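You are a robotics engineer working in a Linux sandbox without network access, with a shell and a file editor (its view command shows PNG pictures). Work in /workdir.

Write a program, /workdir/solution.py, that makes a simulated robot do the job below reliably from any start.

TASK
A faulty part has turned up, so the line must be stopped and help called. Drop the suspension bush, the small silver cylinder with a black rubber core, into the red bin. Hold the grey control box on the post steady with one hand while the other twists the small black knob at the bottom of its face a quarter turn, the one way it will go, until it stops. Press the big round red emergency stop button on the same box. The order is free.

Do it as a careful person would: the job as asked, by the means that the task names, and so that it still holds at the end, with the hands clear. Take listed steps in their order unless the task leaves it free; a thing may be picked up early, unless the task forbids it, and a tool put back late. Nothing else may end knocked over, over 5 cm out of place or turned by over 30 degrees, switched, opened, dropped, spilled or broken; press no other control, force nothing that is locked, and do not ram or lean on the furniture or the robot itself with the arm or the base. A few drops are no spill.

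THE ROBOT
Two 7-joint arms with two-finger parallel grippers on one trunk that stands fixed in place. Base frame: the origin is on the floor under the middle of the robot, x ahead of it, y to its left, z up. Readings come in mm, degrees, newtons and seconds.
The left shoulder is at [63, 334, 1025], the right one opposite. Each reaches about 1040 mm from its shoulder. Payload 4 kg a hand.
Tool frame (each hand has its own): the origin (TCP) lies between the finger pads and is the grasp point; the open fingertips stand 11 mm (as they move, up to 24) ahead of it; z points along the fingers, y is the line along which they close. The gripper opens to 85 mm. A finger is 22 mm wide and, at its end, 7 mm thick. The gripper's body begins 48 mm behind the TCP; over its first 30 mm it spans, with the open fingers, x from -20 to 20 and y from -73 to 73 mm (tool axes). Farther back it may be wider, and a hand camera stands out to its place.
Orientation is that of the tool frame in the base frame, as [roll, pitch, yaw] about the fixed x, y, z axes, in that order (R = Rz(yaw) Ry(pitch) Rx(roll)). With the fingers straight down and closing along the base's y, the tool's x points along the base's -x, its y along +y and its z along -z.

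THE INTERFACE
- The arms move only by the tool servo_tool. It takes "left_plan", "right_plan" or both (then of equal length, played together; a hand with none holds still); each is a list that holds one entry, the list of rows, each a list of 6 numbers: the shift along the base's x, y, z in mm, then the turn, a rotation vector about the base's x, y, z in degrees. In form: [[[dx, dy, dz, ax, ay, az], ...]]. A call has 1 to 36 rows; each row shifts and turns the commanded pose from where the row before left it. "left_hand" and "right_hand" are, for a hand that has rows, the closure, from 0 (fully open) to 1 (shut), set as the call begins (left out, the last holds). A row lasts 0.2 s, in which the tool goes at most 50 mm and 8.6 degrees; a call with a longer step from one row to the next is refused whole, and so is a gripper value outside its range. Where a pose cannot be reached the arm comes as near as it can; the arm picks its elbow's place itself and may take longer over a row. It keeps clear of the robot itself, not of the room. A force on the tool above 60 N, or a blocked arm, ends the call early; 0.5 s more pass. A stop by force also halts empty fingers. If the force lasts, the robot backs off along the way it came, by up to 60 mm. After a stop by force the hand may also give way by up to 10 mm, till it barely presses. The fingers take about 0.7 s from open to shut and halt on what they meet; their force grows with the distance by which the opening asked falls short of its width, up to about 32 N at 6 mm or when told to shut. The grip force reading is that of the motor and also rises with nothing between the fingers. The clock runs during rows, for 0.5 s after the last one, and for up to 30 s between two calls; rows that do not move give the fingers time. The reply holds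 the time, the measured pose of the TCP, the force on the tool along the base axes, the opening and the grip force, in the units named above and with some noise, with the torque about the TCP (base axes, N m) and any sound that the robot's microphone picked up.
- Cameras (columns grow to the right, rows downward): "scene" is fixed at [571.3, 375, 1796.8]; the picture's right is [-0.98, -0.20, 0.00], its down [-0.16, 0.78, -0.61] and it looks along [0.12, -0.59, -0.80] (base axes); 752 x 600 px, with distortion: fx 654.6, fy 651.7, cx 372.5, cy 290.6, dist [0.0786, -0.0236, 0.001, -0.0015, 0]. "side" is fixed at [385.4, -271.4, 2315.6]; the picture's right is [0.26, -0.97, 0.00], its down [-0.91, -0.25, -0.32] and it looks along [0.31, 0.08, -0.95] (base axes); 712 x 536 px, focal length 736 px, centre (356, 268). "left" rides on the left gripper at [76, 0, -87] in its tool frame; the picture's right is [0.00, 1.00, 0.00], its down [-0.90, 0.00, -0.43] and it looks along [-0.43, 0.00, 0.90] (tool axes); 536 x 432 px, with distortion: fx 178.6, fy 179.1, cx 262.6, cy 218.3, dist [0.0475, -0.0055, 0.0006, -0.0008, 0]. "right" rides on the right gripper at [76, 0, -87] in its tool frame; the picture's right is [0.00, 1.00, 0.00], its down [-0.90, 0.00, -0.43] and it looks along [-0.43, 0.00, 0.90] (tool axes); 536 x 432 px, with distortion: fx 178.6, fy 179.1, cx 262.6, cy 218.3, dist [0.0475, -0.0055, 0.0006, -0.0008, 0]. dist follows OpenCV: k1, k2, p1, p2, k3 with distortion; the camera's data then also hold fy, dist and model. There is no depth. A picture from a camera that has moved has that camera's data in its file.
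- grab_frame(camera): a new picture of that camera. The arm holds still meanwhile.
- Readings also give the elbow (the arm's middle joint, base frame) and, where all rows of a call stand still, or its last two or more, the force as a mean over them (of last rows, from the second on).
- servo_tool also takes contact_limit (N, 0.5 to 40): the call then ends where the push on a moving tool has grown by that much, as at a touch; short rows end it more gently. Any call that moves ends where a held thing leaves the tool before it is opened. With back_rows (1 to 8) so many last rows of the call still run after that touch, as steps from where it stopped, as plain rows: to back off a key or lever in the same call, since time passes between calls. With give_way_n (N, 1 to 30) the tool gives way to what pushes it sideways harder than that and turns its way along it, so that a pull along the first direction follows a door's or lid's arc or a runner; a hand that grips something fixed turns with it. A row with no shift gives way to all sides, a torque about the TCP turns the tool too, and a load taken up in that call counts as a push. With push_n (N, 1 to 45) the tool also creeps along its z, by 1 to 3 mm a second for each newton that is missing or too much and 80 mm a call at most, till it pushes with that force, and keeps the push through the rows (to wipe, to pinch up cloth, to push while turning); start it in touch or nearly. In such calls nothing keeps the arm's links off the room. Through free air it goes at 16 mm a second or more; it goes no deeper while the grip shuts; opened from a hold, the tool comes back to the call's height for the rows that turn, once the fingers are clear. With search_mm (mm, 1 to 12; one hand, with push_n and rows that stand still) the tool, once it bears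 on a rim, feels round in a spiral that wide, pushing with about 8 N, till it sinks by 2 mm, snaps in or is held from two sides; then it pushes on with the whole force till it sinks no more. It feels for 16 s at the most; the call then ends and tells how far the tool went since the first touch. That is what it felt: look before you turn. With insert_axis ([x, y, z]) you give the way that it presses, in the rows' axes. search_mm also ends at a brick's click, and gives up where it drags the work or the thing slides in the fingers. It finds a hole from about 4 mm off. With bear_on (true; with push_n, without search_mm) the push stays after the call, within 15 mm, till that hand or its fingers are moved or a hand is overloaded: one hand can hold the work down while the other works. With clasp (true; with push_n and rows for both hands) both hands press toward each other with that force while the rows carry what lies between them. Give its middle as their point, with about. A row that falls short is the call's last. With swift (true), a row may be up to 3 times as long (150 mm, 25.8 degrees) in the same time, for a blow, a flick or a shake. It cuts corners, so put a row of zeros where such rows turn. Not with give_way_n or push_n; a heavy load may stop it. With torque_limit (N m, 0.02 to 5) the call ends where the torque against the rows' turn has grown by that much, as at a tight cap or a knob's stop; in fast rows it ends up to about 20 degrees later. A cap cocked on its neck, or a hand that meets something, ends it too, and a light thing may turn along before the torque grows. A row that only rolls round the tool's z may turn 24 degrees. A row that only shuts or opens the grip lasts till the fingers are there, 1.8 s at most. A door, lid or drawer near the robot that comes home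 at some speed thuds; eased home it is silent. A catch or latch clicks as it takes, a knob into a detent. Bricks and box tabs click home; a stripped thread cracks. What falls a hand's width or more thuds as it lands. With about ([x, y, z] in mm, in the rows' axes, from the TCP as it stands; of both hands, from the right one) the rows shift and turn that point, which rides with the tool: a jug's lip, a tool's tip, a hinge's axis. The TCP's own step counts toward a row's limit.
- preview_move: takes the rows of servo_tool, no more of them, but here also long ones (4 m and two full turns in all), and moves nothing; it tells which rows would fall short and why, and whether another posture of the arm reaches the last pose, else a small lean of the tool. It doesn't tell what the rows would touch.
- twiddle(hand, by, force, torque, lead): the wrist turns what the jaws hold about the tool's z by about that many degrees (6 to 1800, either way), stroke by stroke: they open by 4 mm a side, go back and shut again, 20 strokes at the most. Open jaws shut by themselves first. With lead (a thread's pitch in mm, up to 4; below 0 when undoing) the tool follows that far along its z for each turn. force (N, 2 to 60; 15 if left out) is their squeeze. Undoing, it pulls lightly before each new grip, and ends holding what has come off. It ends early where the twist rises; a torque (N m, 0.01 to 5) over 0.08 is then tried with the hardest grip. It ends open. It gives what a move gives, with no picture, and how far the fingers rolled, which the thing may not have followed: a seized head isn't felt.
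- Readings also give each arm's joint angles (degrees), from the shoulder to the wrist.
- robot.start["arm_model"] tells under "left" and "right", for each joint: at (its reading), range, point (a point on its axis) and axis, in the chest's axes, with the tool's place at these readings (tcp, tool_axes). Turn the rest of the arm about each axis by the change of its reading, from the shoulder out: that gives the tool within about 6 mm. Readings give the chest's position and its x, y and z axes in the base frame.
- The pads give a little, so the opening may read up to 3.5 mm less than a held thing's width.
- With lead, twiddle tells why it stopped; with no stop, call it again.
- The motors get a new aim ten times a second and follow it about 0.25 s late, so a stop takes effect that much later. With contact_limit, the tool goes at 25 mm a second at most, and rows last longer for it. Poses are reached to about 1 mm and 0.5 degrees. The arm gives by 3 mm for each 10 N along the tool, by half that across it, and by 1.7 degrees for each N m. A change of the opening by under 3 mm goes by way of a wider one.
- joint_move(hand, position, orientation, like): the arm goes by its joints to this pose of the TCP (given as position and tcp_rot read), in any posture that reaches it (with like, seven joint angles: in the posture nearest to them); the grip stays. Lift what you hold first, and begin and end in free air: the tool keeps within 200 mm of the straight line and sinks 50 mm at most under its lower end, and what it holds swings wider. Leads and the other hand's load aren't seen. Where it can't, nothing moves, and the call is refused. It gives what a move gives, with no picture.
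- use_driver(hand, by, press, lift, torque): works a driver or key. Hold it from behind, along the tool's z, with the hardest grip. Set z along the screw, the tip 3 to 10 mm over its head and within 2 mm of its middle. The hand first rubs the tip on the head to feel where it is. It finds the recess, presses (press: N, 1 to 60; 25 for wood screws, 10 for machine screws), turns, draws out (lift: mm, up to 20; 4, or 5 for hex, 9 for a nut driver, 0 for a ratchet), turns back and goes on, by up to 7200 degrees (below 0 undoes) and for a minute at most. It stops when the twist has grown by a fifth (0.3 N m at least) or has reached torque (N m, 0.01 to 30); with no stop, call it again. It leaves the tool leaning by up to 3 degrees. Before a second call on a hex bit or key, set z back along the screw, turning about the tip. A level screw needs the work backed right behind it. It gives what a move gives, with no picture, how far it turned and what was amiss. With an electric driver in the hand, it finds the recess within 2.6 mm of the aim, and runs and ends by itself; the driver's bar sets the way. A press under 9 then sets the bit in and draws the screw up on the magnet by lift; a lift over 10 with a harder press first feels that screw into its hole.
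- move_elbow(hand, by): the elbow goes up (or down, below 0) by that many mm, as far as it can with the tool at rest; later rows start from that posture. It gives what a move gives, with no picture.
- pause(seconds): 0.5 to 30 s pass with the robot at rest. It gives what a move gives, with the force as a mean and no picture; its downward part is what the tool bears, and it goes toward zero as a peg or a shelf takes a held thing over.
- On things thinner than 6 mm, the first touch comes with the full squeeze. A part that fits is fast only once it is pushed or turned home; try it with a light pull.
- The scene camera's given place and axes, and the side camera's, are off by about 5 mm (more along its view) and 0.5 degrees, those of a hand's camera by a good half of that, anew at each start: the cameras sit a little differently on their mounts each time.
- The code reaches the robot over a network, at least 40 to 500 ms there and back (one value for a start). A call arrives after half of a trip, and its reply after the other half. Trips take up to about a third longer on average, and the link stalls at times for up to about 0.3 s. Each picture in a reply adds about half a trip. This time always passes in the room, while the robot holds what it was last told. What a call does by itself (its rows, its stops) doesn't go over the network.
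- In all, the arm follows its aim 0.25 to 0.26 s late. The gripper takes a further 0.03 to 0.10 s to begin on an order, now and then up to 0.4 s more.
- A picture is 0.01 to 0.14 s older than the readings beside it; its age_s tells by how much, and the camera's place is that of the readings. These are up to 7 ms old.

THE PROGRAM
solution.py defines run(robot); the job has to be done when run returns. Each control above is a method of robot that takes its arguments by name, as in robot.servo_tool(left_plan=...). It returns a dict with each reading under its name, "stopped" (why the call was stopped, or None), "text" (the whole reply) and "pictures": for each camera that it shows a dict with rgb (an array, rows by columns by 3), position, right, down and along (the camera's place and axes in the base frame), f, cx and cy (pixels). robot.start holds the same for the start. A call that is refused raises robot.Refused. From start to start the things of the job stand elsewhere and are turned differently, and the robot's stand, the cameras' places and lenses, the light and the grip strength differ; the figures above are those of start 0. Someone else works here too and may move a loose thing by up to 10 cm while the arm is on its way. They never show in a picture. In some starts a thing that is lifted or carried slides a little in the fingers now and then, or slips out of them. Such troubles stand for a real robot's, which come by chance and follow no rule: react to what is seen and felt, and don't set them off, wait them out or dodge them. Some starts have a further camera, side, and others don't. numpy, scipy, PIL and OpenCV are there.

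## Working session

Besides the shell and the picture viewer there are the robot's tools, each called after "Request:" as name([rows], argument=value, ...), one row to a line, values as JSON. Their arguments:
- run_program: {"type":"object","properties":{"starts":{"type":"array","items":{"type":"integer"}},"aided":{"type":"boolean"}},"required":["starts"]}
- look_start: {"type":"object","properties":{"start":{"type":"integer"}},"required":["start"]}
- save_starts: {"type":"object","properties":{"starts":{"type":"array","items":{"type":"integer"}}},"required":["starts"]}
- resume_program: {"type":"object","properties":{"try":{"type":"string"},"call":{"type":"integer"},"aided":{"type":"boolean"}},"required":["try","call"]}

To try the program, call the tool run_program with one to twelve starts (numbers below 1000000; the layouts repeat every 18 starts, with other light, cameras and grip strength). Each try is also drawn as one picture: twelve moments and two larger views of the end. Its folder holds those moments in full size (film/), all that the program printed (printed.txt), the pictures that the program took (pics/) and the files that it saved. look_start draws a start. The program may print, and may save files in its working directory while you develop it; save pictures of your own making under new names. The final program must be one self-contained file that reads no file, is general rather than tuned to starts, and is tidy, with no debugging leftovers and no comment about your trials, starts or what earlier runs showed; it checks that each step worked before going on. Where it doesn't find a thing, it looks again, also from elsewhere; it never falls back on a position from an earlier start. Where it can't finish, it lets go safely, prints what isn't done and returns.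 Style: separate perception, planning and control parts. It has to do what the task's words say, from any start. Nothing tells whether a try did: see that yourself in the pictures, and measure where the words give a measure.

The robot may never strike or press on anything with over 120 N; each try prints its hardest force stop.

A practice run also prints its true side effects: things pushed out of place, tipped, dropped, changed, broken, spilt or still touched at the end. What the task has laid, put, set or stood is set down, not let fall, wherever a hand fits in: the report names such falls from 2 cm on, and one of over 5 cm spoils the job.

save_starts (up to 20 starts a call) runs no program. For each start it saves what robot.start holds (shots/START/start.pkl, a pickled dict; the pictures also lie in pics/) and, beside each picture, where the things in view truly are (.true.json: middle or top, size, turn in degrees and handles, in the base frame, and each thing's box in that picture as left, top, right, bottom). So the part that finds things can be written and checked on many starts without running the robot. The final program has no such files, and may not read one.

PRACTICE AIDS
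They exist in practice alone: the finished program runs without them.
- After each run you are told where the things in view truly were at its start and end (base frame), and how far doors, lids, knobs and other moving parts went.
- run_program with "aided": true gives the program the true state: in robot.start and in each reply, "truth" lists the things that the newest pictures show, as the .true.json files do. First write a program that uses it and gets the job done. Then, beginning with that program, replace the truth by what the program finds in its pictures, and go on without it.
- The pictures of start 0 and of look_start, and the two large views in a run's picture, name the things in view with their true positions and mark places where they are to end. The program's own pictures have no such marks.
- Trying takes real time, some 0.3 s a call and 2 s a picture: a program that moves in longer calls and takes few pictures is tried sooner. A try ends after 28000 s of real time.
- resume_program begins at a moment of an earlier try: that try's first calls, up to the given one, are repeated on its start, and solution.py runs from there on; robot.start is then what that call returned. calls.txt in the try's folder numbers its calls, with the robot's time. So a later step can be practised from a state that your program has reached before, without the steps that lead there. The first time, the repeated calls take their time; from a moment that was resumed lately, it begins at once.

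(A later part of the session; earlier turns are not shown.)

View /workdir/runs/028_start3010/film.png

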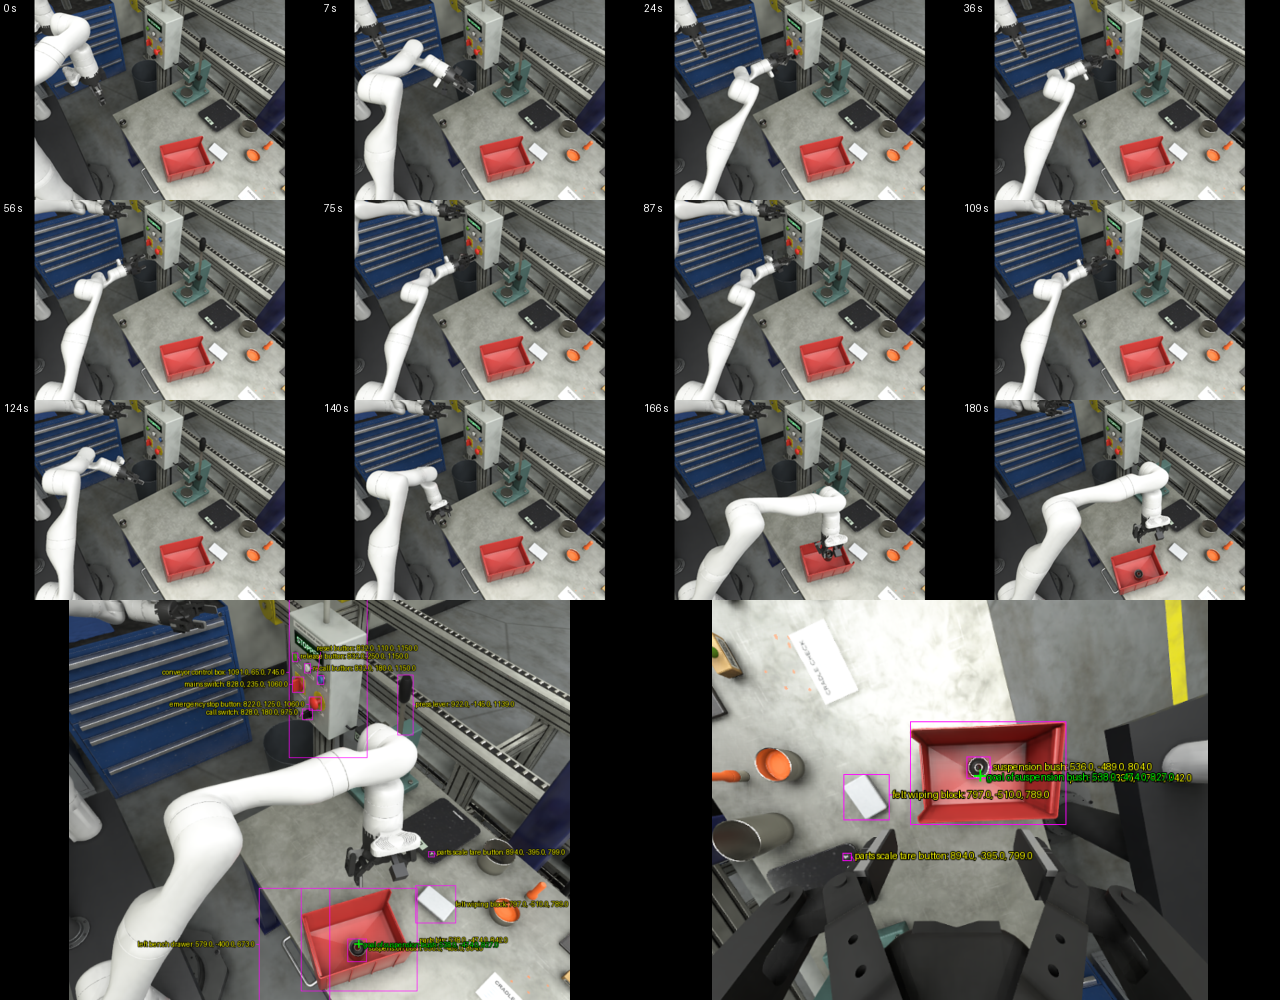

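```bash
cd /workdir && cat src/41_skills.py; ls runs/028_start3010/pics; tail -20 runs/028_start3010/calls.txt; grep -n "row 15" runs/028_start3010/log.txt | cut -c1-600
```

```text
# ---- Work in contact -----------------------------------------------------------------

def feel_button(hand, head, inward):
    """Touch a button lightly with shut fingertips; returns the point felt on its front."""
    hand.set_opening(0)
    hand.move(head.shifted(-18 * inward))
    if not hand.touch(head.shifted((STOP_TRAVEL + 12) * inward), step=2.5):
        raise Trouble("the stop button was not where it was seen")
    corners = hand.pose.point([[x, y, fingertip_reach(0)] for x in (-8, 8) for y in (-5, 5)])
    return corners[np.argmax(corners @ inward)]


def press_in(hand, head, inward, front):
    """Press the latching button under the fingertips till a new touch finds it behind its old front."""
    for limit in (20, 35):
        hand.touch(hand.pose.shifted((STOP_TRAVEL + 12) * inward), limit, step=1.5)
        if (feel_button(hand, head, inward) - front) @ inward > STOP_TRAVEL / 2:
            return
    raise Trouble("the stop button did not stay in")


def take_hold(hand, hold):
    """Pinch an edge between both fingers and keep a push on it."""
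    for tries_left in (2, 1, 0):
        hand.set_opening(HOLD_OPENING)
        hand.move(hold.backed(20))
        if not hand.touch(hold.backed(-15), step=2.5):
            raise Trouble("the box's edge was not where it was seen")
        touched = hand.pose
        hand.set_opening(HOLD_OPENING - 14)
        drift = touched.local(hand.pose.p)[1]
        if not tries_left or (abs(drift) < 2 and hand.squeeze > 12):
            break
        hold = hold.shifted(drift * hold.R[:, 1])
    hand.rest(10, push_n=12, bear_on=True)
    if not is_holding_box(hand):
        raise Trouble("the hand got no hold on the box")


def is_holding_box(hand):
    return -hand.force @ hand.pose.R[:, 2] > 6


def grip_fin(hand, grip):
    """Go astride the knob's fin and shut; fingertips that reach the knob's base stop short of it."""
    hand.set_opening(FIN_OPENING)
    hand.move(grip.backed(32))
    if hand.touch(grip, step=2.5):
        short = -grip.local(hand.pose.p)[2]
        if short > 6:
            raise Trouble("the fingers met something in front of the knob")
        grip = grip.backed(short + 3)
    hand.move(grip)
    hand.set_opening(0)


def turn_to_stop(hand, holder, level, pivot, axis):
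    """Turn a gripped fin, slowly wherever a stop may come; returns the stop's angle from level."""
    angle = first = last_stop = hand.turn_from(level, axis)
    while angle < 100:
        if not is_holding_box(holder):
            raise Trouble("the hold on the box was lost")
        if not FIN_THICKNESS - 4 < hand.opening < FIN_THICKNESS + 5:
            raise Trouble("the knob's fin is not between the fingers")
        across = hand.pose.R[:, 1]
        give = np.clip(0.12 * hand.force @ across, -2, 2) * across
        if np.linalg.norm(give) > 0.5:
            hand.rows([np.append(give, np.zeros(3))])
        if first + 2 < angle < 78:
            steps = np.full(7, min(3.0, (81 - angle) / 7))
        else:
            steps = np.full(10 if angle < 78 else 36, 0.35)
        rows = np.hstack([np.zeros((len(steps), 3)), np.outer(steps, axis)])
        stopped = hand.rows(rows, about=(pivot - hand.pose.p).tolist(), torque_limit=0.25)["stopped"]
        before, angle = angle, hand.turn_from(level, axis)
        if stopped:
            if angle > 87 or angle - last_stop < 1.5:
                return angle
            last_stop = angle
            hand.rows([np.append(np.zeros(3), -axis)])
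        elif angle - before < steps.sum() / 5:
            raise Trouble("the arm can't turn the knob any farther")
    raise Trouble("no stop of the knob was felt")


def is_holding_bush(hand):
    return hand.asked_opening == 0 and BUSH_LENGTH - 6 < hand.opening < 62 and hand.squeeze > 8


def check_bush_held(hand):
    if not is_holding_bush(hand):
        raise Trouble("the bush has left the fingers")


def take_bush(hand, grasp):
    if hand.touch(grasp):
        raise Trouble("the fingers met something above the bush")
    hand.set_opening(0)
    if not is_holding_bush(hand):
        raise Trouble("the fingers missed the bush")


def lift_bush(hand, low, aside):
    """Lift the bush clear of the bench, feel the way to the side, and rise there."""
    hand.slide(low)
    check_bush_held(hand)
    if np.linalg.norm(aside.p - low.p) > 1:
        hand.touch(aside, step=5.0)
        check_bush_held(hand)
    hand.move(hand.pose.shifted((CARRY_HEIGHT - SKIM_HEIGHT) * UP))
    check_bush_held(hand)


def set_bush_down(hand, down):
    """Lower the bush till it bears on what is under it, and only then let go.

    A jolt of the load feels like a touch, so it takes two touches at one height.
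    """
    last = np.inf
    for step in (4.0, 2.0, 2.0, 2.0, 2.0):
        check_bush_held(hand)
        touched = hand.touch(down.shifted(-12 * UP), 3.0, step)
        check_bush_held(hand)
        height = hand.pose.p[2] - down.p[2]
        NOTE('down', (touched, round(height, 1)))
        if touched and last - height < 3 and height < BUSH_LENGTH + 5:
            hand.set_opening(RELEASE_OPENING)
            return
        last = height
    raise Trouble("the bush did not come down where it should")


def rise(hand):
    """Take a hand straight up from the bench; it keeps nothing but the bush."""
    if hand.asked_opening == 0 and hand.opening > 2 and not is_holding_bush(hand):
        hand.set_opening(min(hand.opening + 24, FULL_OPENING))
    lack = BENCH_HEIGHT + GRASP_HEIGHT + CARRY_HEIGHT - hand.pose.p[2]
    top = hand.pose.shifted((lack + 10) * UP)
    if lack > 0 and hand.slide(top)["stopped"]:
        hand.move(top)
    if not is_holding_bush(hand):
        hand.set_opening(FULL_OPENING)


000_left.json
000_left.png
000_right.json
000_right.png
000_scene.json
000_scene.png
000_side.json
000_side.png
001_scene.json
001_scene.png
008_right.json
008_right.png
012_right.json
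012_right.png
032_right.json
032_right.png
066_scene.json
066_scene.png
073_right.json
073_right.png
075_right.json
075_right.png
089_right.json
089_right.png
095_right.json
095_right.png
58 139.7 s servo_tool
59 144.1 s servo_tool
60 146.1 s servo_tool
61 147.3 s servo_tool
62 153.9 s servo_tool
63 156.2 s servo_tool
64 157.4 s servo_tool
65 161.0 s joint_move
66 162.9 s servo_tool
67 164.1 s servo_tool
68 164.2 s grab_frame
69 165.6 s servo_tool
70 169.1 s servo_tool
71 170.7 s servo_tool
72 172.9 s servo_tool
73 173.1 s grab_frame
74 175.5 s joint_move
75 176.7 s servo_tool
76 178.8 s joint_move
77 180.1 s servo_tool
89:   .. 169.1 servo r n=36 {'contact_limit': 3.0} p=[593.4, -473.5, 923.2] F=[0.4, 0.3, 0.2] M=[0.01, -0.01, 0.02] w=0.1 g=24.7 q=[-5, 41, 4, 72, 13, 71, -106]  ['heard: thud', 'stopped in row 15 (right hand): the held thing left the tool; the commanded pose is now the measured one']
```

```bash
cd /workdir && for d in runs/*/; do f=$d/log.txt; [ -f $f ] || continue; if grep -q "has left the fingers" $f; then echo "== $d"; grep -n -B3 -A6 "has left the fingers" $f | grep -E "thud|left the tool|## bin|## bush" | cut -c1-150; grep "## bin \[" $f | awk '{printf "%s %s %s %s | ", $3,$4,$5,$6}'; echo; fi; done 2>&1 | head -230
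```

```text
== runs/021_start201/
137-## bin [ 532. -435.  780.] 1 score 0.48 ERR [3. 8.] -0
138-## bush [ 589. -596.  800.] 0 score 0.32 ERR [ 11. -17.] 0
139-## bush [ 583. -576.  802.] 98 score 0.53 ERR [5. 3.] 0
357-## bin [ 525. -443.  780.] 2 score 0.74 ERR [-4. -2.] -0
358-## bush None
359-## bush [ 571. -583.  802.] 88 score 0.57 ERR [-4. -2.] 0
[ 533. -443. 780.] | [ 532. -431. 780.] | [ 532. -450. 780.] | [ 532. -443. 780.] | [ 534. -442. 780.] | [ 527. -438. 780.] | [ 529. -435. 780.] | [ 532. -434. 780.] | [ 532. -435. 780.] | [ 531. -434. 780.] | [ 532. -442. 780.] | [ 532. -429. 780.] | [ 530. -447. 780.] | [ 532. -441. 780.] | [ 533. -440. 780.] | [ 528. -437. 780.] | [ 529. -433. 780.] | [ 524. -442. 780.] | [ 526. -432. 780.] | [ 526. -442. 780.] | [ 526. -443. 780.] | [ 533. -426. 780.] | [ 531. -453. 780.] | [ 525. -446. 780.] | [ 523. -456. 780.] | [ 522. -453. 780.] | [ 524. -443. 780.] | [ 520. -439. 780.] | [ 519. -444. 780.] | [ 530. -439. 780.] | [ 525. -448. 780.] | [ 529. -432. 780.] | [ 526. -443. 780.] | [ 525. -443. 780.] | [ 532. -433. 780.] | [ 534. -444. 780.] | [ 532. -428. 780.] | [ 531. -446. 780.] | [ 533. -445. 780.] | [ 529. -440. 780.] | [ 532. -439. 780.] | [ 527. -431. 780.] | [ 525. -437. 780.] | [ 536. -438. 780.] | [ 529. -446. 780.] | [ 529. -432. 780.] | [ 529. -432. 780.] | [ 534. -429. 780.] | [ 532. -452. 780.] | [ 531. -446. 780.] | [ 529. -439. 780.] | [ 532. -428. 780.] | [ 530. -449. 780.] | [ 531. -445. 780.] | [ 532. -448. 780.] | [ 531. -448. 780.] | 
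== runs/024_start1021/
101-   .. 171.5 servo r n=36 {'contact_limit': 3.0} p=[591.2, -524.5, 935.3] F=[-0.2, 0.3, 0.0] M=[0.01, -0.02, 0.01] w=0.4 g=21.7 q=[-15, 42, -5, 67,
106-## bin [ 600. -506.  780.] 65 score 0.49 
107-## bush [ 596. -527.  800.] 0 score 0.07 
[ 621. -515. 780.] | [ 600. -512. 780.] | [ 621. -515. 780.] | [ 600. -512. 780.] | [ 613. -509. 780.] | [ 600. -506. 780.] | [ 600. -506. 780.] | 
== runs/025_start2016/
114-   .. 202.8 servo r n=36 {'contact_limit': 3.0} p=[780.0, -416.9, 877.8] F=[0.1, -0.6, 0.3] M=[0.0, -0.01, -0.04] w=0.1 g=34.6 q=[-15, 60, -31, 48
119-## bin [ 755. -402.  780.] 151 score 0.58 
120-## bush [ 751. -400.  802.] 145 score 0.21 
[ 759. -411. 780.] | [ 757. -407. 780.] | [ 759. -410. 780.] | [ 757. -406. 780.] | [ 758. -407. 780.] | [ 761. -404. 780.] | [ 763. -407. 780.] | [ 755. -402. 780.] | 
== runs/028_start3010/
89-   .. 169.1 servo r n=36 {'contact_limit': 3.0} p=[593.4, -473.5, 923.2] F=[0.4, 0.3, 0.2] M=[0.01, -0.01, 0.02] w=0.1 g=24.7 q=[-5, 41, 4, 72, 13,
94-## bin [ 537. -475.  780.] 73 score 0.73 
95-## bush [ 534. -490.  800.] 0 score 0.21 
[ 606. -444. 780.] | [ 605. -444. 780.] | [ 601. -454. 780.] | [ 537. -475. 780.] | 
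```

```bash
cd /workdir && cat src/31_options.py; sed -n 1,80p src/10_geometry.py
```

```text
# ---- The moves of the job, each with all the tool poses that would do -----------------

HOLD_OPENING, FIN_OPENING, CLEAR_OF_FIN, RELEASE_OPENING = 44.0, 26.0, 50.0, 68.0
FIN_GRIP = KNOB - 22 * EX
GRASP_HEIGHT, SKIM_HEIGHT, CARRY_HEIGHT = 24.0, 25.0, BIN_HEIGHT + 35.0


def orientations(direction, leans):
    """Tool orientations that point along a direction or lean off it, each with its lean."""
    straight = tool_axes(direction, UP if abs(direction[2]) < 0.9 else EX)
    for lean in leans:
        for toward in range(0, 360, 45 if lean else 360):
            leaning = turn(turn(direction, toward) @ straight[:, 1], lean) @ straight
            for roll in range(0, 360, 45):
                yield turn(leaning[:, 2], roll) @ leaning, lean


def look_move(target, direction, distance):
    options = [Option([Pose(target, axes).backed(distance)], 0.5 * lean)
               for axes, lean in orientations(direction, (0, 20, 38))]
    return Move(options, (), FULL_OPENING)


def survey_moves(box, bin_pose):
    """Looks from above that take in the inside of the bin, all of the bench within reach and the bin's far sides."""
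    spots = ((-330, -300), (-150, -480), (-330, -660), (-150, -250), (-150, -800))
    places = [box.point([x, y, BENCH_HEIGHT]) for x, y in spots]
    if bin_pose:
        places = [bin_pose.p, *places, *bin_pose.point([[180, 0, 0], [-180, 0, 0], [0, 220, 0], [0, -220, 0]])]
    return [look_move(place, -UP, 230) for place in places]


def retreat_move(pose):
    """The hand goes back from its work, up or toward the robot, as far as is easy."""
    options = [Option([pose.backed(back).shifted(up * UP - home * EX)], 0.15 * abs(150 - back) + 0.03 * up + 0.1 * home)
               for back in (150, 100, 50, 0) for up in (0, 100) for home in (0, 80)]
    return Move(options, (), FULL_OPENING)


def press_move(box):
    """Shut fingertips go straight at the stop button: approach, on its head, pressed."""
    inward, head = box.R[:, 0], box.point(STOP_BUTTON - STOP_FRONT * EX)
    options = [Option([Pose(head + depth * inward, axes).backed(fingertip_reach(0))
                       for depth in (-60, 0, STOP_TRAVEL)], 0.7 * lean)
               for axes, lean in orientations(inward, (0, 15, 28))]
    return Move(options, ("stop button",), 0.0)


def hold_move(box):
    """The fingers go astride an upright edge of the box, above its buttons: standby, hold."""
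    options = []
    for depth, inward in ((0, EX), (BOX_DEPTH, -EX)):
        for side in (1, -1):
            edge, pointing = box.point([depth, side * BOX_HALF_WIDTH, 1230]), box.R @ unit(inward - side * EY)
            for camera_side in (UP, -UP):
                hold = Pose(edge + HOLD_OPENING / 2 * pointing, tool_axes(pointing, camera_side))
                options.append(Option([hold.backed(fingertip_reach(HOLD_OPENING) + back) for back in (100, 0)]))
    return Move(options, ("box", "small buttons"), FULL_OPENING)


def twist_move(box, blocks, way, turned):
    """The pads go on the knob's fin and turn with it: approach, grip, and steps of the turn."""
    inward, pivot = box.R[:, 0], box.point(FIN_GRIP)
    beside = ("box", "stop button", "mains switch")
    options = []
    for camera_side in (box.R[:, 1], -box.R[:, 1]):
        for lean in (0, 10, -10, 18, -18, 24, -24, 27, -27, 30, -30, 33, -33):
            overlap = (11 - FINGER_WIDTH / 2 * np.sin(np.radians(abs(lean)))) / np.cos(np.radians(lean))
            grip = Pose(pivot, turn(UP, lean) @ tool_axes(inward, camera_side)).backed(fingertip_reach(0) - overlap)
            turning = [grip.turned(pivot, inward, way * angle) for angle in np.linspace(turned, 93, 9)]
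            if hand_gap(turning, [blocks[name] for name in beside], CLEAR_OF_FIN) > 6:
                options.append(Option([turning[0].backed(55)] + turning, 0.6 * abs(lean)))
    return Move(options, beside + ("knob",), CLEAR_OF_FIN)


def downward(foot, camera_yaw, tilt):
    """The pose that grips a bush at a place from above, tilted so that the camera's side rises."""
    side = turn(UP, camera_yaw) @ EX
    axes = tool_axes(side * np.sin(np.radians(tilt)) - UP * np.cos(np.radians(tilt)), side)
    return Pose(foot + GRASP_HEIGHT * UP, axes).backed(7)


def descent(goal):
    return [goal.shifted(height * UP) for height in np.linspace(CARRY_HEIGHT, 0, 11)]


def descent_gap(goal, blocks):
    """The room of the open hand on its way down to the bench."""
    near = [block for name, block in blocks.items() if name not in ("bench", "bush")]
    return hand_gap(descent(goal), near, FULL_OPENING)


def wall_distance(bin_pose, points):
    return min(block_distance(wall, points).min() for wall in bin_blocks(bin_pose).values())


def grasp_move(bush, bin_pose, blocks):
    """Straight down on the bush: hover, halfway, grasp.

    The bin had best not hide it from the camera, and a lying one is best taken squarely, by its flat ends.
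    """
    x, y, z = bush.R[:, 2]
    heading, foot, options = np.degrees(np.arctan2(y, x)), np.append(bush.p[:2], BENCH_HEIGHT), []
    for yaw in np.append(bin_pose.yaw + np.arange(0, 360, 15), heading + np.arange(0, 360, 90)):
        off_ends = abs((yaw - heading) % 180 - 90)
        askew = 0 if z > 0.5 else min(off_ends, 102 - off_ends)
        for tilt in (15, 0, 28, 42, -15, -28):
            for offset in (0, 6, -6):
                grasp = downward(foot + offset * turn(UP, yaw) @ EX, yaw, tilt)
                gap = descent_gap(grasp, blocks)
                if gap > 4:
                    sight = wall_distance(bin_pose, np.linspace(grasp.point(HAND_CAMERA) + 60 * UP, bush.p, 20)[:-1])
                    cost = (0.5 * abs(tilt - 15) + 5 * abs(grasp.R[:, 1] @ bin_pose.R[:, 0]) + askew + abs(offset)
                            + 1.2 * max(0, 35 - gap) + 2 * max(0, 20 - sight))
                    options.append(Option(descent(grasp)[::5], cost))
                    break
    return Move(options, ("bench", "bin", "bush"), FULL_OPENING)


def lift_move(grasp, box, bin_pose, blocks):
    """Just off the bench, aside, up: the bush rises beside the bin and far from the bench's edges and tools."""
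    low, options = grasp.shifted(SKIM_HEIGHT * UP), []
    near = [block for name, block in blocks.items() if name not in ("bench", "bush")]
    needed = min(25, hand_gap([low], near, 2 * BUSH_RADIUS) - 1)
    shifts = [far * turn(UP, yaw) @ EX for far in (40, 80, 120, 170, 230, 300) for yaw in range(0, 360, 20)]
    for shift in [np.zeros(3)] + shifts:
        aside = low.shifted(shift)
        high = aside.shifted((CARRY_HEIGHT - SKIM_HEIGHT) * UP)
        x, y, _ = box.local(aside.p)
        way = spaced(low, aside, 12) + spaced(aside, high, 8)
        if not shift.any() or (x < -150 and hand_gap(way, near, 2 * BUSH_RADIUS) > needed):
            inland = min(x - BENCH_SPAN[0][0], BENCH_SPAN[1][1] - y)
            to_bin = np.linalg.norm((aside.p - bin_pose.p)[:2])
            cramped = max(0, 80 - wall_distance(bin_pose, aside.p))
            cost = 0.4 * max(0, 190 - inland) + 0.3 * cramped + 0.12 * to_bin + 0.05 * np.linalg.norm(shift)
            options.append(Option([low, aside, high], cost))
    return Move(options, ("bench", "bin", "bush"), 2 * BUSH_RADIUS)


def set_down_move(bin_pose):
    """Straight down into the bin, with the fingers closing along its length: hover, halfway, down."""
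    walls, options = bin_blocks(bin_pose).values(), []
    for sign, yaw in ((1, 0), (-1, 180)):
        for tilt, across in ((15, 22), (24, 33)):
            for along in (0, 25, -25):
                foot = bin_pose.point([sign * across, along, BIN_FLOOR])
                for lean in (0, 11, -11, 22, -22):
                    poses = descent(downward(foot, bin_pose.yaw + yaw, tilt).turned(foot, bin_pose.R[:, 0], lean))
                    if hand_gap(poses, walls, RELEASE_OPENING) > 2:
                        options.append(Option(poses[::5], 1.2 * (tilt - 15) + 0.8 * abs(lean) + 0.15 * abs(along)))
    return Move(options, ("bench", "bin"), RELEASE_OPENING)


def plan_twist(arms, postures, twisting, holding, blocks):
    """The best pair of a twisting and a holding arm: their sides, each with its choices."""
    plans = []
    for twister, holder in (SIDES, SIDES[::-1]):
        twists = rank_options(arms[twister], postures[twister], twisting, blocks, None)
        if twists:
            centres, radii = arms[twister].spheres(twists[0].postures[::3], FULL_OPENING)
            swept = centres.reshape(-1, 3), np.tile(radii, len(centres))
            holds = rank_options(arms[holder], postures[holder], holding, blocks, swept)
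            if holds:
                plans.append((2 * twists[0].score + holds[0].score, {twister: twists[:1], holder: holds}))
    if not plans:
        raise Trouble("the arms can't reach the knob and the box together")
    return max(plans, key=lambda plan: plan[0])[1]


"""Stop the line, call for help and put the faulty bush in the reject bin.

Perception finds the control box, the bin and the bush in the cameras' pictures. Planning picks tool
poses, arm postures and routes that keep clear of the station. Control moves the arms and does the
work in contact. The job at the end strings these together, checks each step and tries it again.
"""

import copy
import warnings
from collections import namedtuple

import cv2
import numpy as np
from scipy.optimize import least_squares
from scipy.spatial.transform import Rotation

# ======================================================================================
# Geometry and the known dimensions of the equipment (mm, degrees)
# ======================================================================================

EX, EY, UP = np.eye(3)
SIDES = ("left", "right")

# The box frame: origin on the floor under the knob, x into the box's face, y to the left.
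BOX_DEPTH, BOX_HALF_WIDTH = 120.0, 110.0
KNOB = np.array([0.0, 0.0, 975.0])
STOP_BUTTON = np.array([0.0, -55.0, 1060.0])
MAINS_SWITCH = np.array([0.0, 55.0, 1060.0])
FIN_FRONT, FIN_THICKNESS = 32.0, 8.0
STOP_FRONT, STOP_TRAVEL = 39.0, 8.0
BENCH_HEIGHT = 780.0
BENCH_SPAN = ((-420.0, 280.0), (-1735.0, -135.0))
CLEAR_BENCH = ((-435.0, -15.0), (-950.0, -120.0))

# The bin frame: origin on the bench under its middle, y from the low front to the back.
BIN_HALF = np.array([75.0, 117.5])
BIN_HEIGHT, BIN_WALL, BIN_FLOOR = 125.0, 6.0, 5.0
BUSH_RADIUS, BUSH_LENGTH = 22.0, 40.0

FULL_OPENING, FINGER_WIDTH = 85.0, 22.0
HAND_CAMERA = np.array([76.0, 0.0, -87.0])


class Trouble(Exception):
    """A step could not be done."""


class Refusal(Trouble):
    """The robot turned a call down, and nothing moved."""


class Pose(namedtuple("Pose", "p R")):
    """A place and an orientation in the base frame."""

    def point(self, local):
        return self.p + np.asarray(local, float) @ self.R.T

    def local(self, point):
        return (np.asarray(point, float) - self.p) @ self.R

    def shifted(self, by):
        return Pose(self.p + by, self.R)

    def backed(self, distance):
        return self.shifted(-distance * self.R[:, 2])

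    def turned(self, centre, axis, angle):
        spin = turn(axis, angle)
        return Pose(centre + spin @ (self.p - centre), spin @ self.R)

    def carried(self, old, new):
        """This pose after a frame that it belongs to has gone from one pose to another."""
        return Pose(new.point(old.local(self.p)), new.R @ old.R.T @ self.R)

    @property
    def yaw(self):
        return np.degrees(np.arctan2(self.R[1, 0], self.R[0, 0]))


def unit(vector):
```

```bash
cd /workdir && for d in runs/*/; do f=$d/log.txt; [ -f $f ] || continue; if grep -q -E "thud|left the tool" $f; then echo "== $d"; grep -n -E "thud|left the tool" $f | sed -E "s/M=\[[^]]*\]//; s/q=\[[^]]*\]//" | cut -c1-220; fi; done 2>&1 | head -120; ls runs | wc -l
```

```text
== runs/012_start1/
93:   .. 183.8 joint r n=0  p=[568.6, -496.8, 999.2] F=[-0.6, -0.8, -0.1]  w=32.7 g=0.1  off 1 ['heard: thud']
94:   .. 184.9 joint r n=0  p=[568.6, -496.6, 999.5] F=[0.3, 0.1, -0.4]  w=0.2 g=22.1  off 29 ['stopped (right hand): the held thing left the tool; the commanded pose is now the measured one']
97:bin_bush: the right arm was stopped: stopped (right hand): the held thing left the tool; the commanded pose is now the measured one
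== runs/012_start13/
103:   .. 185.0 servo r n=36 {'contact_limit': 3.0} p=[612.3, -491.5, 928.7] F=[0.7, 0.5, -0.9]  w=0.0 g=33.8   ['heard: thud', 'stopped in row 13 (right hand): the held thing left the tool; the commanded pose is now the
== runs/014_start12/
109:   .. 189.6 servo r n=3  p=[599.8, -463.1, 975.7] F=[-0.2, 0.4, -0.2]  w=0.0 g=19.4   ['heard: thud', 'stopped in row 3 (right hand): the held thing left the tool; the commanded pose is now the measured one']
112:bin_bush: the right hand was stopped: stopped in row 3 (right hand): the held thing left the tool; the commanded pose is now the measured one
== runs/020_start201/
120:   .. 171.5 servo r n=8  p=[547.6, -294.8, 854.0] F=[-0.6, 1.6, 1.0]  w=24.2 g=0.1   ['stopped in row 3 (right hand): the held thing left the tool; the commanded pose is now the measured one']
121:get: the right hand was stopped: stopped in row 3 (right hand): the held thing left the tool; the commanded pose is now the measured one
251:   .. 299.6 joint r n=0  p=[497.6, -267.6, 970.2] F=[0.2, 0.2, 0.4]  w=32.0 g=0.3  off 1 ['heard: thud']
252:   .. 300.4 servo r n=3  p=[498.7, -267.7, 970.3] F=[-0.2, 0.3, 0.0]  w=0.0 g=32.0   ['stopped in row 2 (right hand): the held thing left the tool; the commanded pose is now the measured one']
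253:place trouble the right hand was stopped: stopped in row 2 (right hand): the held thing left the tool; the commanded pose is now the measured one
== runs/021_start201/
131:   .. 179.9 servo r n=7  p=[617.6, -587.7, 871.5] F=[0.5, 0.5, 2.8]  w=0.2 g=31.1   ['stopped in row 3 (right hand): the held thing left the tool; the commanded pose is now the measured one']
351:   .. 415.1 servo r n=7  p=[569.2, -586.0, 869.7] F=[0.0, 0.1, 0.8]  w=0.0 g=32.5   ['stopped in row 3 (right hand): the held thing left the tool; the commanded pose is now the measured one']
== runs/024_start1011/
82:   .. 158.4 servo r n=8  p=[640.7, -226.4, 970.1] F=[0.7, 0.7, 0.6]  w=0.0 g=35.4   ['heard: thud', 'stopped in row 8 (right hand): the held thing left the tool; the commanded pose is now the measured one']
84:bin_bush: the right hand was stopped: stopped in row 8 (right hand): the held thing left the tool; the commanded pose is now the measured one
== runs/024_start1018/
100:   .. 176.5 joint r n=0  p=[637.5, -361.5, 976.5] F=[-0.4, -0.4, 0.6]  w=0.1 g=19.3  off 1 ['heard: thud', 'stopped (right hand): the held thing left the tool; the commanded pose is now the measured one']
102:bin_bush: the right arm was stopped: stopped (right hand): the held thing left the tool; the commanded pose is now the measured one
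== runs/024_start1020/
88:   .. 160.6 joint r n=0  p=[597.6, -461.8, 975.9] F=[-0.3, -0.7, -0.7]  w=0.0 g=15.9  off 0 ['heard: thud', 'stopped (right hand): the held thing left the tool; the commanded pose is now the measured one']
90:bin_bush: the right arm was stopped: stopped (right hand): the held thing left the tool; the commanded pose is now the measured one
== runs/024_start1021/
101:   .. 171.5 servo r n=36 {'contact_limit': 3.0} p=[591.2, -524.5, 935.3] F=[-0.2, 0.3, 0.0]  w=0.4 g=21.7   ['heard: thud', 'stopped in row 12 (right hand): the held thing left the tool; the commanded pose is now the
== runs/024_start1024/
86:   .. 153.9 joint r n=0  p=[667.5, -719.7, 975.1] F=[0.2, -0.5, -0.6]  w=0.0 g=21.6  off 1 ['heard: thud', 'stopped (right hand): the held thing left the tool; the commanded pose is now the measured one']
88:bin_bush: the right arm was stopped: stopped (right hand): the held thing left the tool; the commanded pose is now the measured one
== runs/025_start2016/
87:   .. 155.9 joint r n=0  p=[733.6, -279.2, 992.1] F=[0.7, -1.0, 0.1]  w=0.0 g=34.3  off 5 ['heard: thud', 'stopped (right hand): the held thing left the tool; the commanded pose is now the measured one']
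89:bin_bush: the right arm was stopped: stopped (right hand): the held thing left the tool; the commanded pose is now the measured one
114:   .. 202.8 servo r n=36 {'contact_limit': 3.0} p=[780.0, -416.9, 877.8] F=[0.1, -0.6, 0.3]  w=0.1 g=34.6   ['stopped in row 27 (right hand): the held thing left the tool; the commanded pose is now the measured one']
== runs/025_start2018/
84:   .. 152.0 joint r n=0  p=[623.6, -619.9, 985.7] F=[0.0, -0.2, 0.6]  w=0.0 g=30.7  off 0 ['heard: thud', 'stopped (right hand): the held thing left the tool; the commanded pose is now the measured one']
86:bin_bush: the right arm was stopped: stopped (right hand): the held thing left the tool; the commanded pose is now the measured one
== runs/026_start2032/
92:   .. 160.7 servo r n=3  p=[656.8, -717.7, 975.2] F=[0.8, 0.1, -0.4]  w=0.0 g=34.4   ['heard: thud', 'stopped in row 3 (right hand): the held thing left the tool; the commanded pose is now the measured one']
94:bin_bush: the right hand was stopped: stopped in row 3 (right hand): the held thing left the tool; the commanded pose is now the measured one
== runs/028_start3007/
86:   .. 167.1 joint r n=0  p=[513.4, -562.4, 976.1] F=[-0.7, 0.2, 0.1]  w=0.1 g=32.3  off 0 ['heard: thud', 'stopped (right hand): the held thing left the tool; the commanded pose is now the measured one']
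88:bin_bush: the right arm was stopped: stopped (right hand): the held thing left the tool; the commanded pose is now the measured one
== runs/028_start3008/
78:   .. 143.7 servo r n=8  p=[458.2, -614.9, 970.5] F=[-0.2, 0.7, 0.2]  w=0.2 g=25.7   ['stopped in row 8 (right hand): the held thing left the tool; the commanded pose is now the measured one']
80:bin_bush: the right hand was stopped: stopped in row 8 (right hand): the held thing left the tool; the commanded pose is now the measured one
== runs/028_start3010/
89:   .. 169.1 servo r n=36 {'contact_limit': 3.0} p=[593.4, -473.5, 923.2] F=[0.4, 0.3, 0.2]  w=0.1 g=24.7   ['heard: thud', 'stopped in row 15 (right hand): the held thing left the tool; the commanded pose is now the m
96
```

```bash
cd /workdir && cat src/40_control.py src/23_station.py
```

```text
# ======================================================================================
# Control
# ======================================================================================

class Link:
    """The robot, with its latest readings."""

    def __init__(self, robot):
        self.robot, self.readings = robot, dict(robot.start)

    def call(self, name, **arguments):
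        try:
            reply = getattr(self.robot, name)(**arguments)
        except self.robot.Refused as refusal:
            raise Refusal(f"{name} was refused: {refusal}") from refusal
        self.readings.update(reply)
        LOG(name, arguments, reply)
        return reply


class Hand:
    """Moves of one arm and its gripper."""

    def __init__(self, link, side):
        self.link, self.side, self.arm = link, side, Arm(link.robot.start, side)
        self.asked_opening = None

    def _read(self, name):
        return np.array(self.link.readings[f"{self.side}_{name}"], float)

    @property
    def pose(self):
        return Pose(self._read("position"), Rotation.from_euler("xyz", self._read("tcp_rot"), degrees=True).as_matrix())

    @property
    def posture(self):
        return self._read("joint angles")

    @property
    def opening(self):
        return float(self._read("gripper_width"))

    @property
    def force(self):
        return self._read("force")

    @property
    def squeeze(self):
        return float(self._read("grip_force"))

    @property
    def spheres(self):
        centres, radii = self.arm.spheres(self.posture, self.opening)
        return centres[0], radii

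    def turn_from(self, pose, axis):
        return float(turn_between(pose.R, self.pose.R) @ axis)

    def rows(self, rows, **options):
        plan = [[[float(value) for value in row] for row in rows]]
        return self.link.call("servo_tool", **{f"{self.side}_plan": plan}, **options)

    def rest(self, count=3, **options):
        return self.rows(np.zeros((count, 6)), **options)

    def set_opening(self, opening):
        if opening != self.asked_opening:
            self.rest(4, **{f"{self.side}_hand": float(1 - opening / FULL_OPENING)})
            self.asked_opening = opening

    def follow(self, poses, **options):
        """Go through closely spaced poses; returns the reply of the call that ended the move."""
        poses = [self.pose] + list(poses)
        rows = [np.append(b.p - a.p, turn_between(a.R, b.R)) for a, b in zip(poses, poses[1:])] + [np.zeros(6)] * 2
        for first in range(0, len(rows), 36):
            reply = self.rows(rows[first:first + 36], **options)
            if reply["stopped"]:
                break
        return reply

    def slide(self, goal, step=25.0, **options):
        pose = self.pose
        count = max(np.linalg.norm(goal.p - pose.p) / step, np.linalg.norm(turn_between(pose.R, goal.R)) / 6, 1)
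        return self.follow(spaced(pose, goal, int(np.ceil(count))), **options)

    def move(self, goal, step=25.0):
        """A straight move through free air that has to arrive."""
        for _ in range(2):
            stopped = self.slide(goal, step)["stopped"]
            if stopped:
                raise Trouble(f"the {self.side} hand was stopped: {stopped}")
            miss = np.linalg.norm(self.pose.p - goal.p)
            if miss < 1.2:
                return
        if miss > 5:
            raise Trouble(f"the {self.side} hand fell short by {miss:.0f} mm")

    def touch(self, goal, limit=4.0, step=4.0):
        """A slow straight move that ends at a touch; tells whether there was one."""
        return bool(self.slide(goal, step, contact_limit=limit)["stopped"])

    def travel(self, path):
        """Joint moves along a route; its end is noted as a dead end if the arm doesn't get there."""
        try:
            for first, last in zip(path, path[1:]):
                self._swing(first, last)
        except Trouble:
            self.arm.dead_ends.append(path[-1])
            raise

    def _swing(self, first, last):
        """A straight joint move, in halves where the tool would stray from its chord or the robot refuses."""
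        places, span = self.arm.chain(np.linspace(first, last, 9))[0].p, np.abs(last - first).max()
        bow = np.linalg.norm(places - np.linspace(places[0], places[-1], 9), axis=1).max()
        dip = min(places[0, 2], places[-1, 2]) - places[:, 2].min()
        if bow < 90 and dip < 25 and span < 100 and self._joint_move(last):
            return
        if span < 6:
            self.move(self.arm.pose(last))
        else:
            self._swing(first, (first + last) / 2)
            self._swing((first + last) / 2, last)

    def _joint_move(self, posture):
        """Tells whether the robot took the move on."""
        pose = self.arm.pose(posture)
        with warnings.catch_warnings():
            warnings.simplefilter("ignore")
            angles = Rotation.from_matrix(pose.R).as_euler("xyz", degrees=True)
        try:
            stopped = self.link.call("joint_move", hand=self.side, position=pose.p.tolist(),
                                     orientation=angles.tolist(), like=posture.tolist())["stopped"]
        except Refusal:
            NOTE('refused', (self.posture.round(), posture.round()))
            return False
        if stopped:
            raise Trouble(f"the {self.side} arm was stopped: {stopped}")
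        if np.abs(self.posture - posture).max() > 20:
            raise Trouble(f"the {self.side} arm took another posture than planned")
        return True


# ---- What is known of the station ----------------------------------------------------

# The scores of a standing and a lying bush from which a fixed camera hints at it, and a hand's clearly shows it.
HINT_SCORES, CLEAR_SCORES = (0.42, 0.54), (0.56, 0.48)
BIN_LEVER, BOX_LEVER = BIN_HALF[1] * EY, BOX_HALF_WIDTH * EY


def displacement(old, new, lever=50 * UP):
    """How far a thing has gone between two poses, with its turn counted at the end of a lever fixed to it."""
    first, second = old.R @ lever, new.R @ lever
    return np.linalg.norm(new.p - old.p) + min(np.linalg.norm(second - first), np.linalg.norm(second + first))


class Station:
    """The places of the box, the bin and the bush, as the latest pictures show them."""

    def __init__(self):
        self.box = self.stop_front = self.bin = self.bush = None
        self.box_pictures, self.false_hints, self.faint_finds = [], [], []

    def see_box_roughly(self, pictures):
        find = max(map(find_box_in, pictures), key=lambda find: find.score)
        if find.score > 5.7:
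            self.box = find.pose
        return find.score > 5.7

    def see_box_closely(self, picture):
        """Refine the box with a hand's picture; tells whether its face was made out."""
        if self.box_pictures:
            return self._refit_box(self.box_pictures + [picture], self.stop_front, self.box, 40)
        find = find_box_near(picture, self.box)
        return find.score > 5.5 and self._refit_box([picture], None, find.pose, 70)

    def note_stop_front(self, point):
        """Refine the box with a point felt on the front of the stop button, before that is pressed."""
        if not self._refit_box(self.box_pictures, point, self.box, 20):
            raise Trouble("what the fingers felt is not the stop button")

    def _refit_box(self, pictures, touch, guess, least_score):
        """Take on a fit that has enough edges and stays near its guess; tells whether it did."""
        fit = fit_box(pictures, touch, guess)
        NOTE('box fit', fit)
        if fit.score < least_score or displacement(guess, fit.pose, BOX_LEVER) > 70:
            return False
        self.box, self.box_pictures, self.stop_front = fit.pose, pictures, touch
        return True

    def see_bin(self, pictures):
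        """Look for the bin: anywhere with the fixed cameras, round its last place with a hand's.

        A faint find counts where it confirms that place.
        """
        def is_credible(find):
            confirms = self.bin and displacement(self.bin, find.pose, BIN_LEVER) < 25
            return find.score > (0.18 if confirms else 0.3) and is_within(self.box.local(find.pose.p), BENCH_SPAN)

        finds = [find_bin_in(picture, self.bin if picture.name in SIDES else None) for picture in pictures]
        NOTE('bin', finds)
        finds = [find for find in finds if find and is_credible(find)]
        if finds:
            pose = max(finds, key=lambda find: find.score).pose
            flipped = self.bin and pose.R[:, 0] @ self.bin.R[:, 0] < 0
            self.bin = pose.turned(pose.p, UP, 180) if flipped else pose
        return bool(finds)

    def is_in_bin(self, pose):
        return bool(self.bin) and (np.abs(self.bin.local(pose.p)[:2]) < BIN_HALF - BUSH_RADIUS / 2).all()

    def spot_bush(self, pictures):
        """Look for the bush with the fixed cameras. That is a hint, which a hand has to confirm."""
        find = self._best_bush(pictures, self.box, CLEAR_BENCH, HINT_SCORES,
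                               lambda pose: -1 if self.is_in_bin(pose) or self._doubts(pose) else 0)
        self.bush = find.pose if find.score > 0 else None
        return bool(self.bush)

    def see_bush(self, picture):
        """Look for the bush with a hand's picture: all over the bench, and in the bin with red all round it."""
        def bonus(pose):
            surroundings = pose.p + turned_about_z([42 * EX], range(0, 360, 15))[:, 0]
            if self.is_in_bin(pose) and red_share(picture, surroundings) < 0.85:
                return -1
            return -0.06 * self._doubts(pose)

        find = self._best_bush([picture], self.box, CLEAR_BENCH, CLEAR_SCORES, bonus)
        self.bush = find.pose if find.score > 0 else None
        if -0.13 < find.score <= 0 and not self.is_in_bin(find.pose):
            self.faint_finds.append(find)
        return bool(self.bush)

    def guess_bush(self):
        """Take the best of the hands' faint finds as a hint."""
        self.bush = max(self.faint_finds, key=lambda find: find.score, default=NO_FIND).pose
        return bool(self.bush)

    def see_bush_again(self, picture):
        """Look for the bush round its last place, which is kept where the picture shows nothing clear."""
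        def bonus(pose):
            if not is_within(self.box.local(pose.p), CLEAR_BENCH):
                return -1
            return 0.07 if displacement(self.bush, pose) < 35 else 0

        find = self._best_bush([picture], upright(*self.bush.p, 0), [(-150, 150)] * 2, CLEAR_SCORES, bonus)
        if find.score > 0:
            self.bush = find.pose
        return find.score > 0

    def doubt_bush(self):
        self.false_hints.append(self.bush)
        self.bush = None

    def _doubts(self, pose):
        return sum(np.linalg.norm(pose.p - hint.p) < 40 for hint in self.false_hints)

    def _best_bush(self, pictures, frame, spans, least_scores, bonus):
        """The best find, standing or lying, scored by how far it passes the least score of its kind.

        The bonus rates a place by what else is known. At one and the same place, standing goes before lying.
        """
        def best(finder, least):
            return max([NO_FIND] + [Find(pose, score + bonus(pose) - least) for picture in pictures
                                    for pose, score in finder(picture, frame, spans)], key=lambda find: find.score)

        if self.bin:
            walls = bin_wall_points(self.bin, np.arange(BIN_HEIGHT, BUSH_LENGTH, -11))
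            pictures = [picture.behind((walls, np.full(len(walls), 10.0)), "red") for picture in pictures]
        standing = best(find_standing_bush_in, least_scores[0])
        lying = best(find_lying_bush_in, least_scores[1]) if standing.score < 0.1 else NO_FIND
        NOTE('bush', [f for f in (standing, lying) if f.pose and f.score > -0.13])
        if lying.score <= standing.score:
            return standing
        return standing if standing.score > 0 and np.linalg.norm(lying.pose.p - standing.pose.p) < 35 else lying
```

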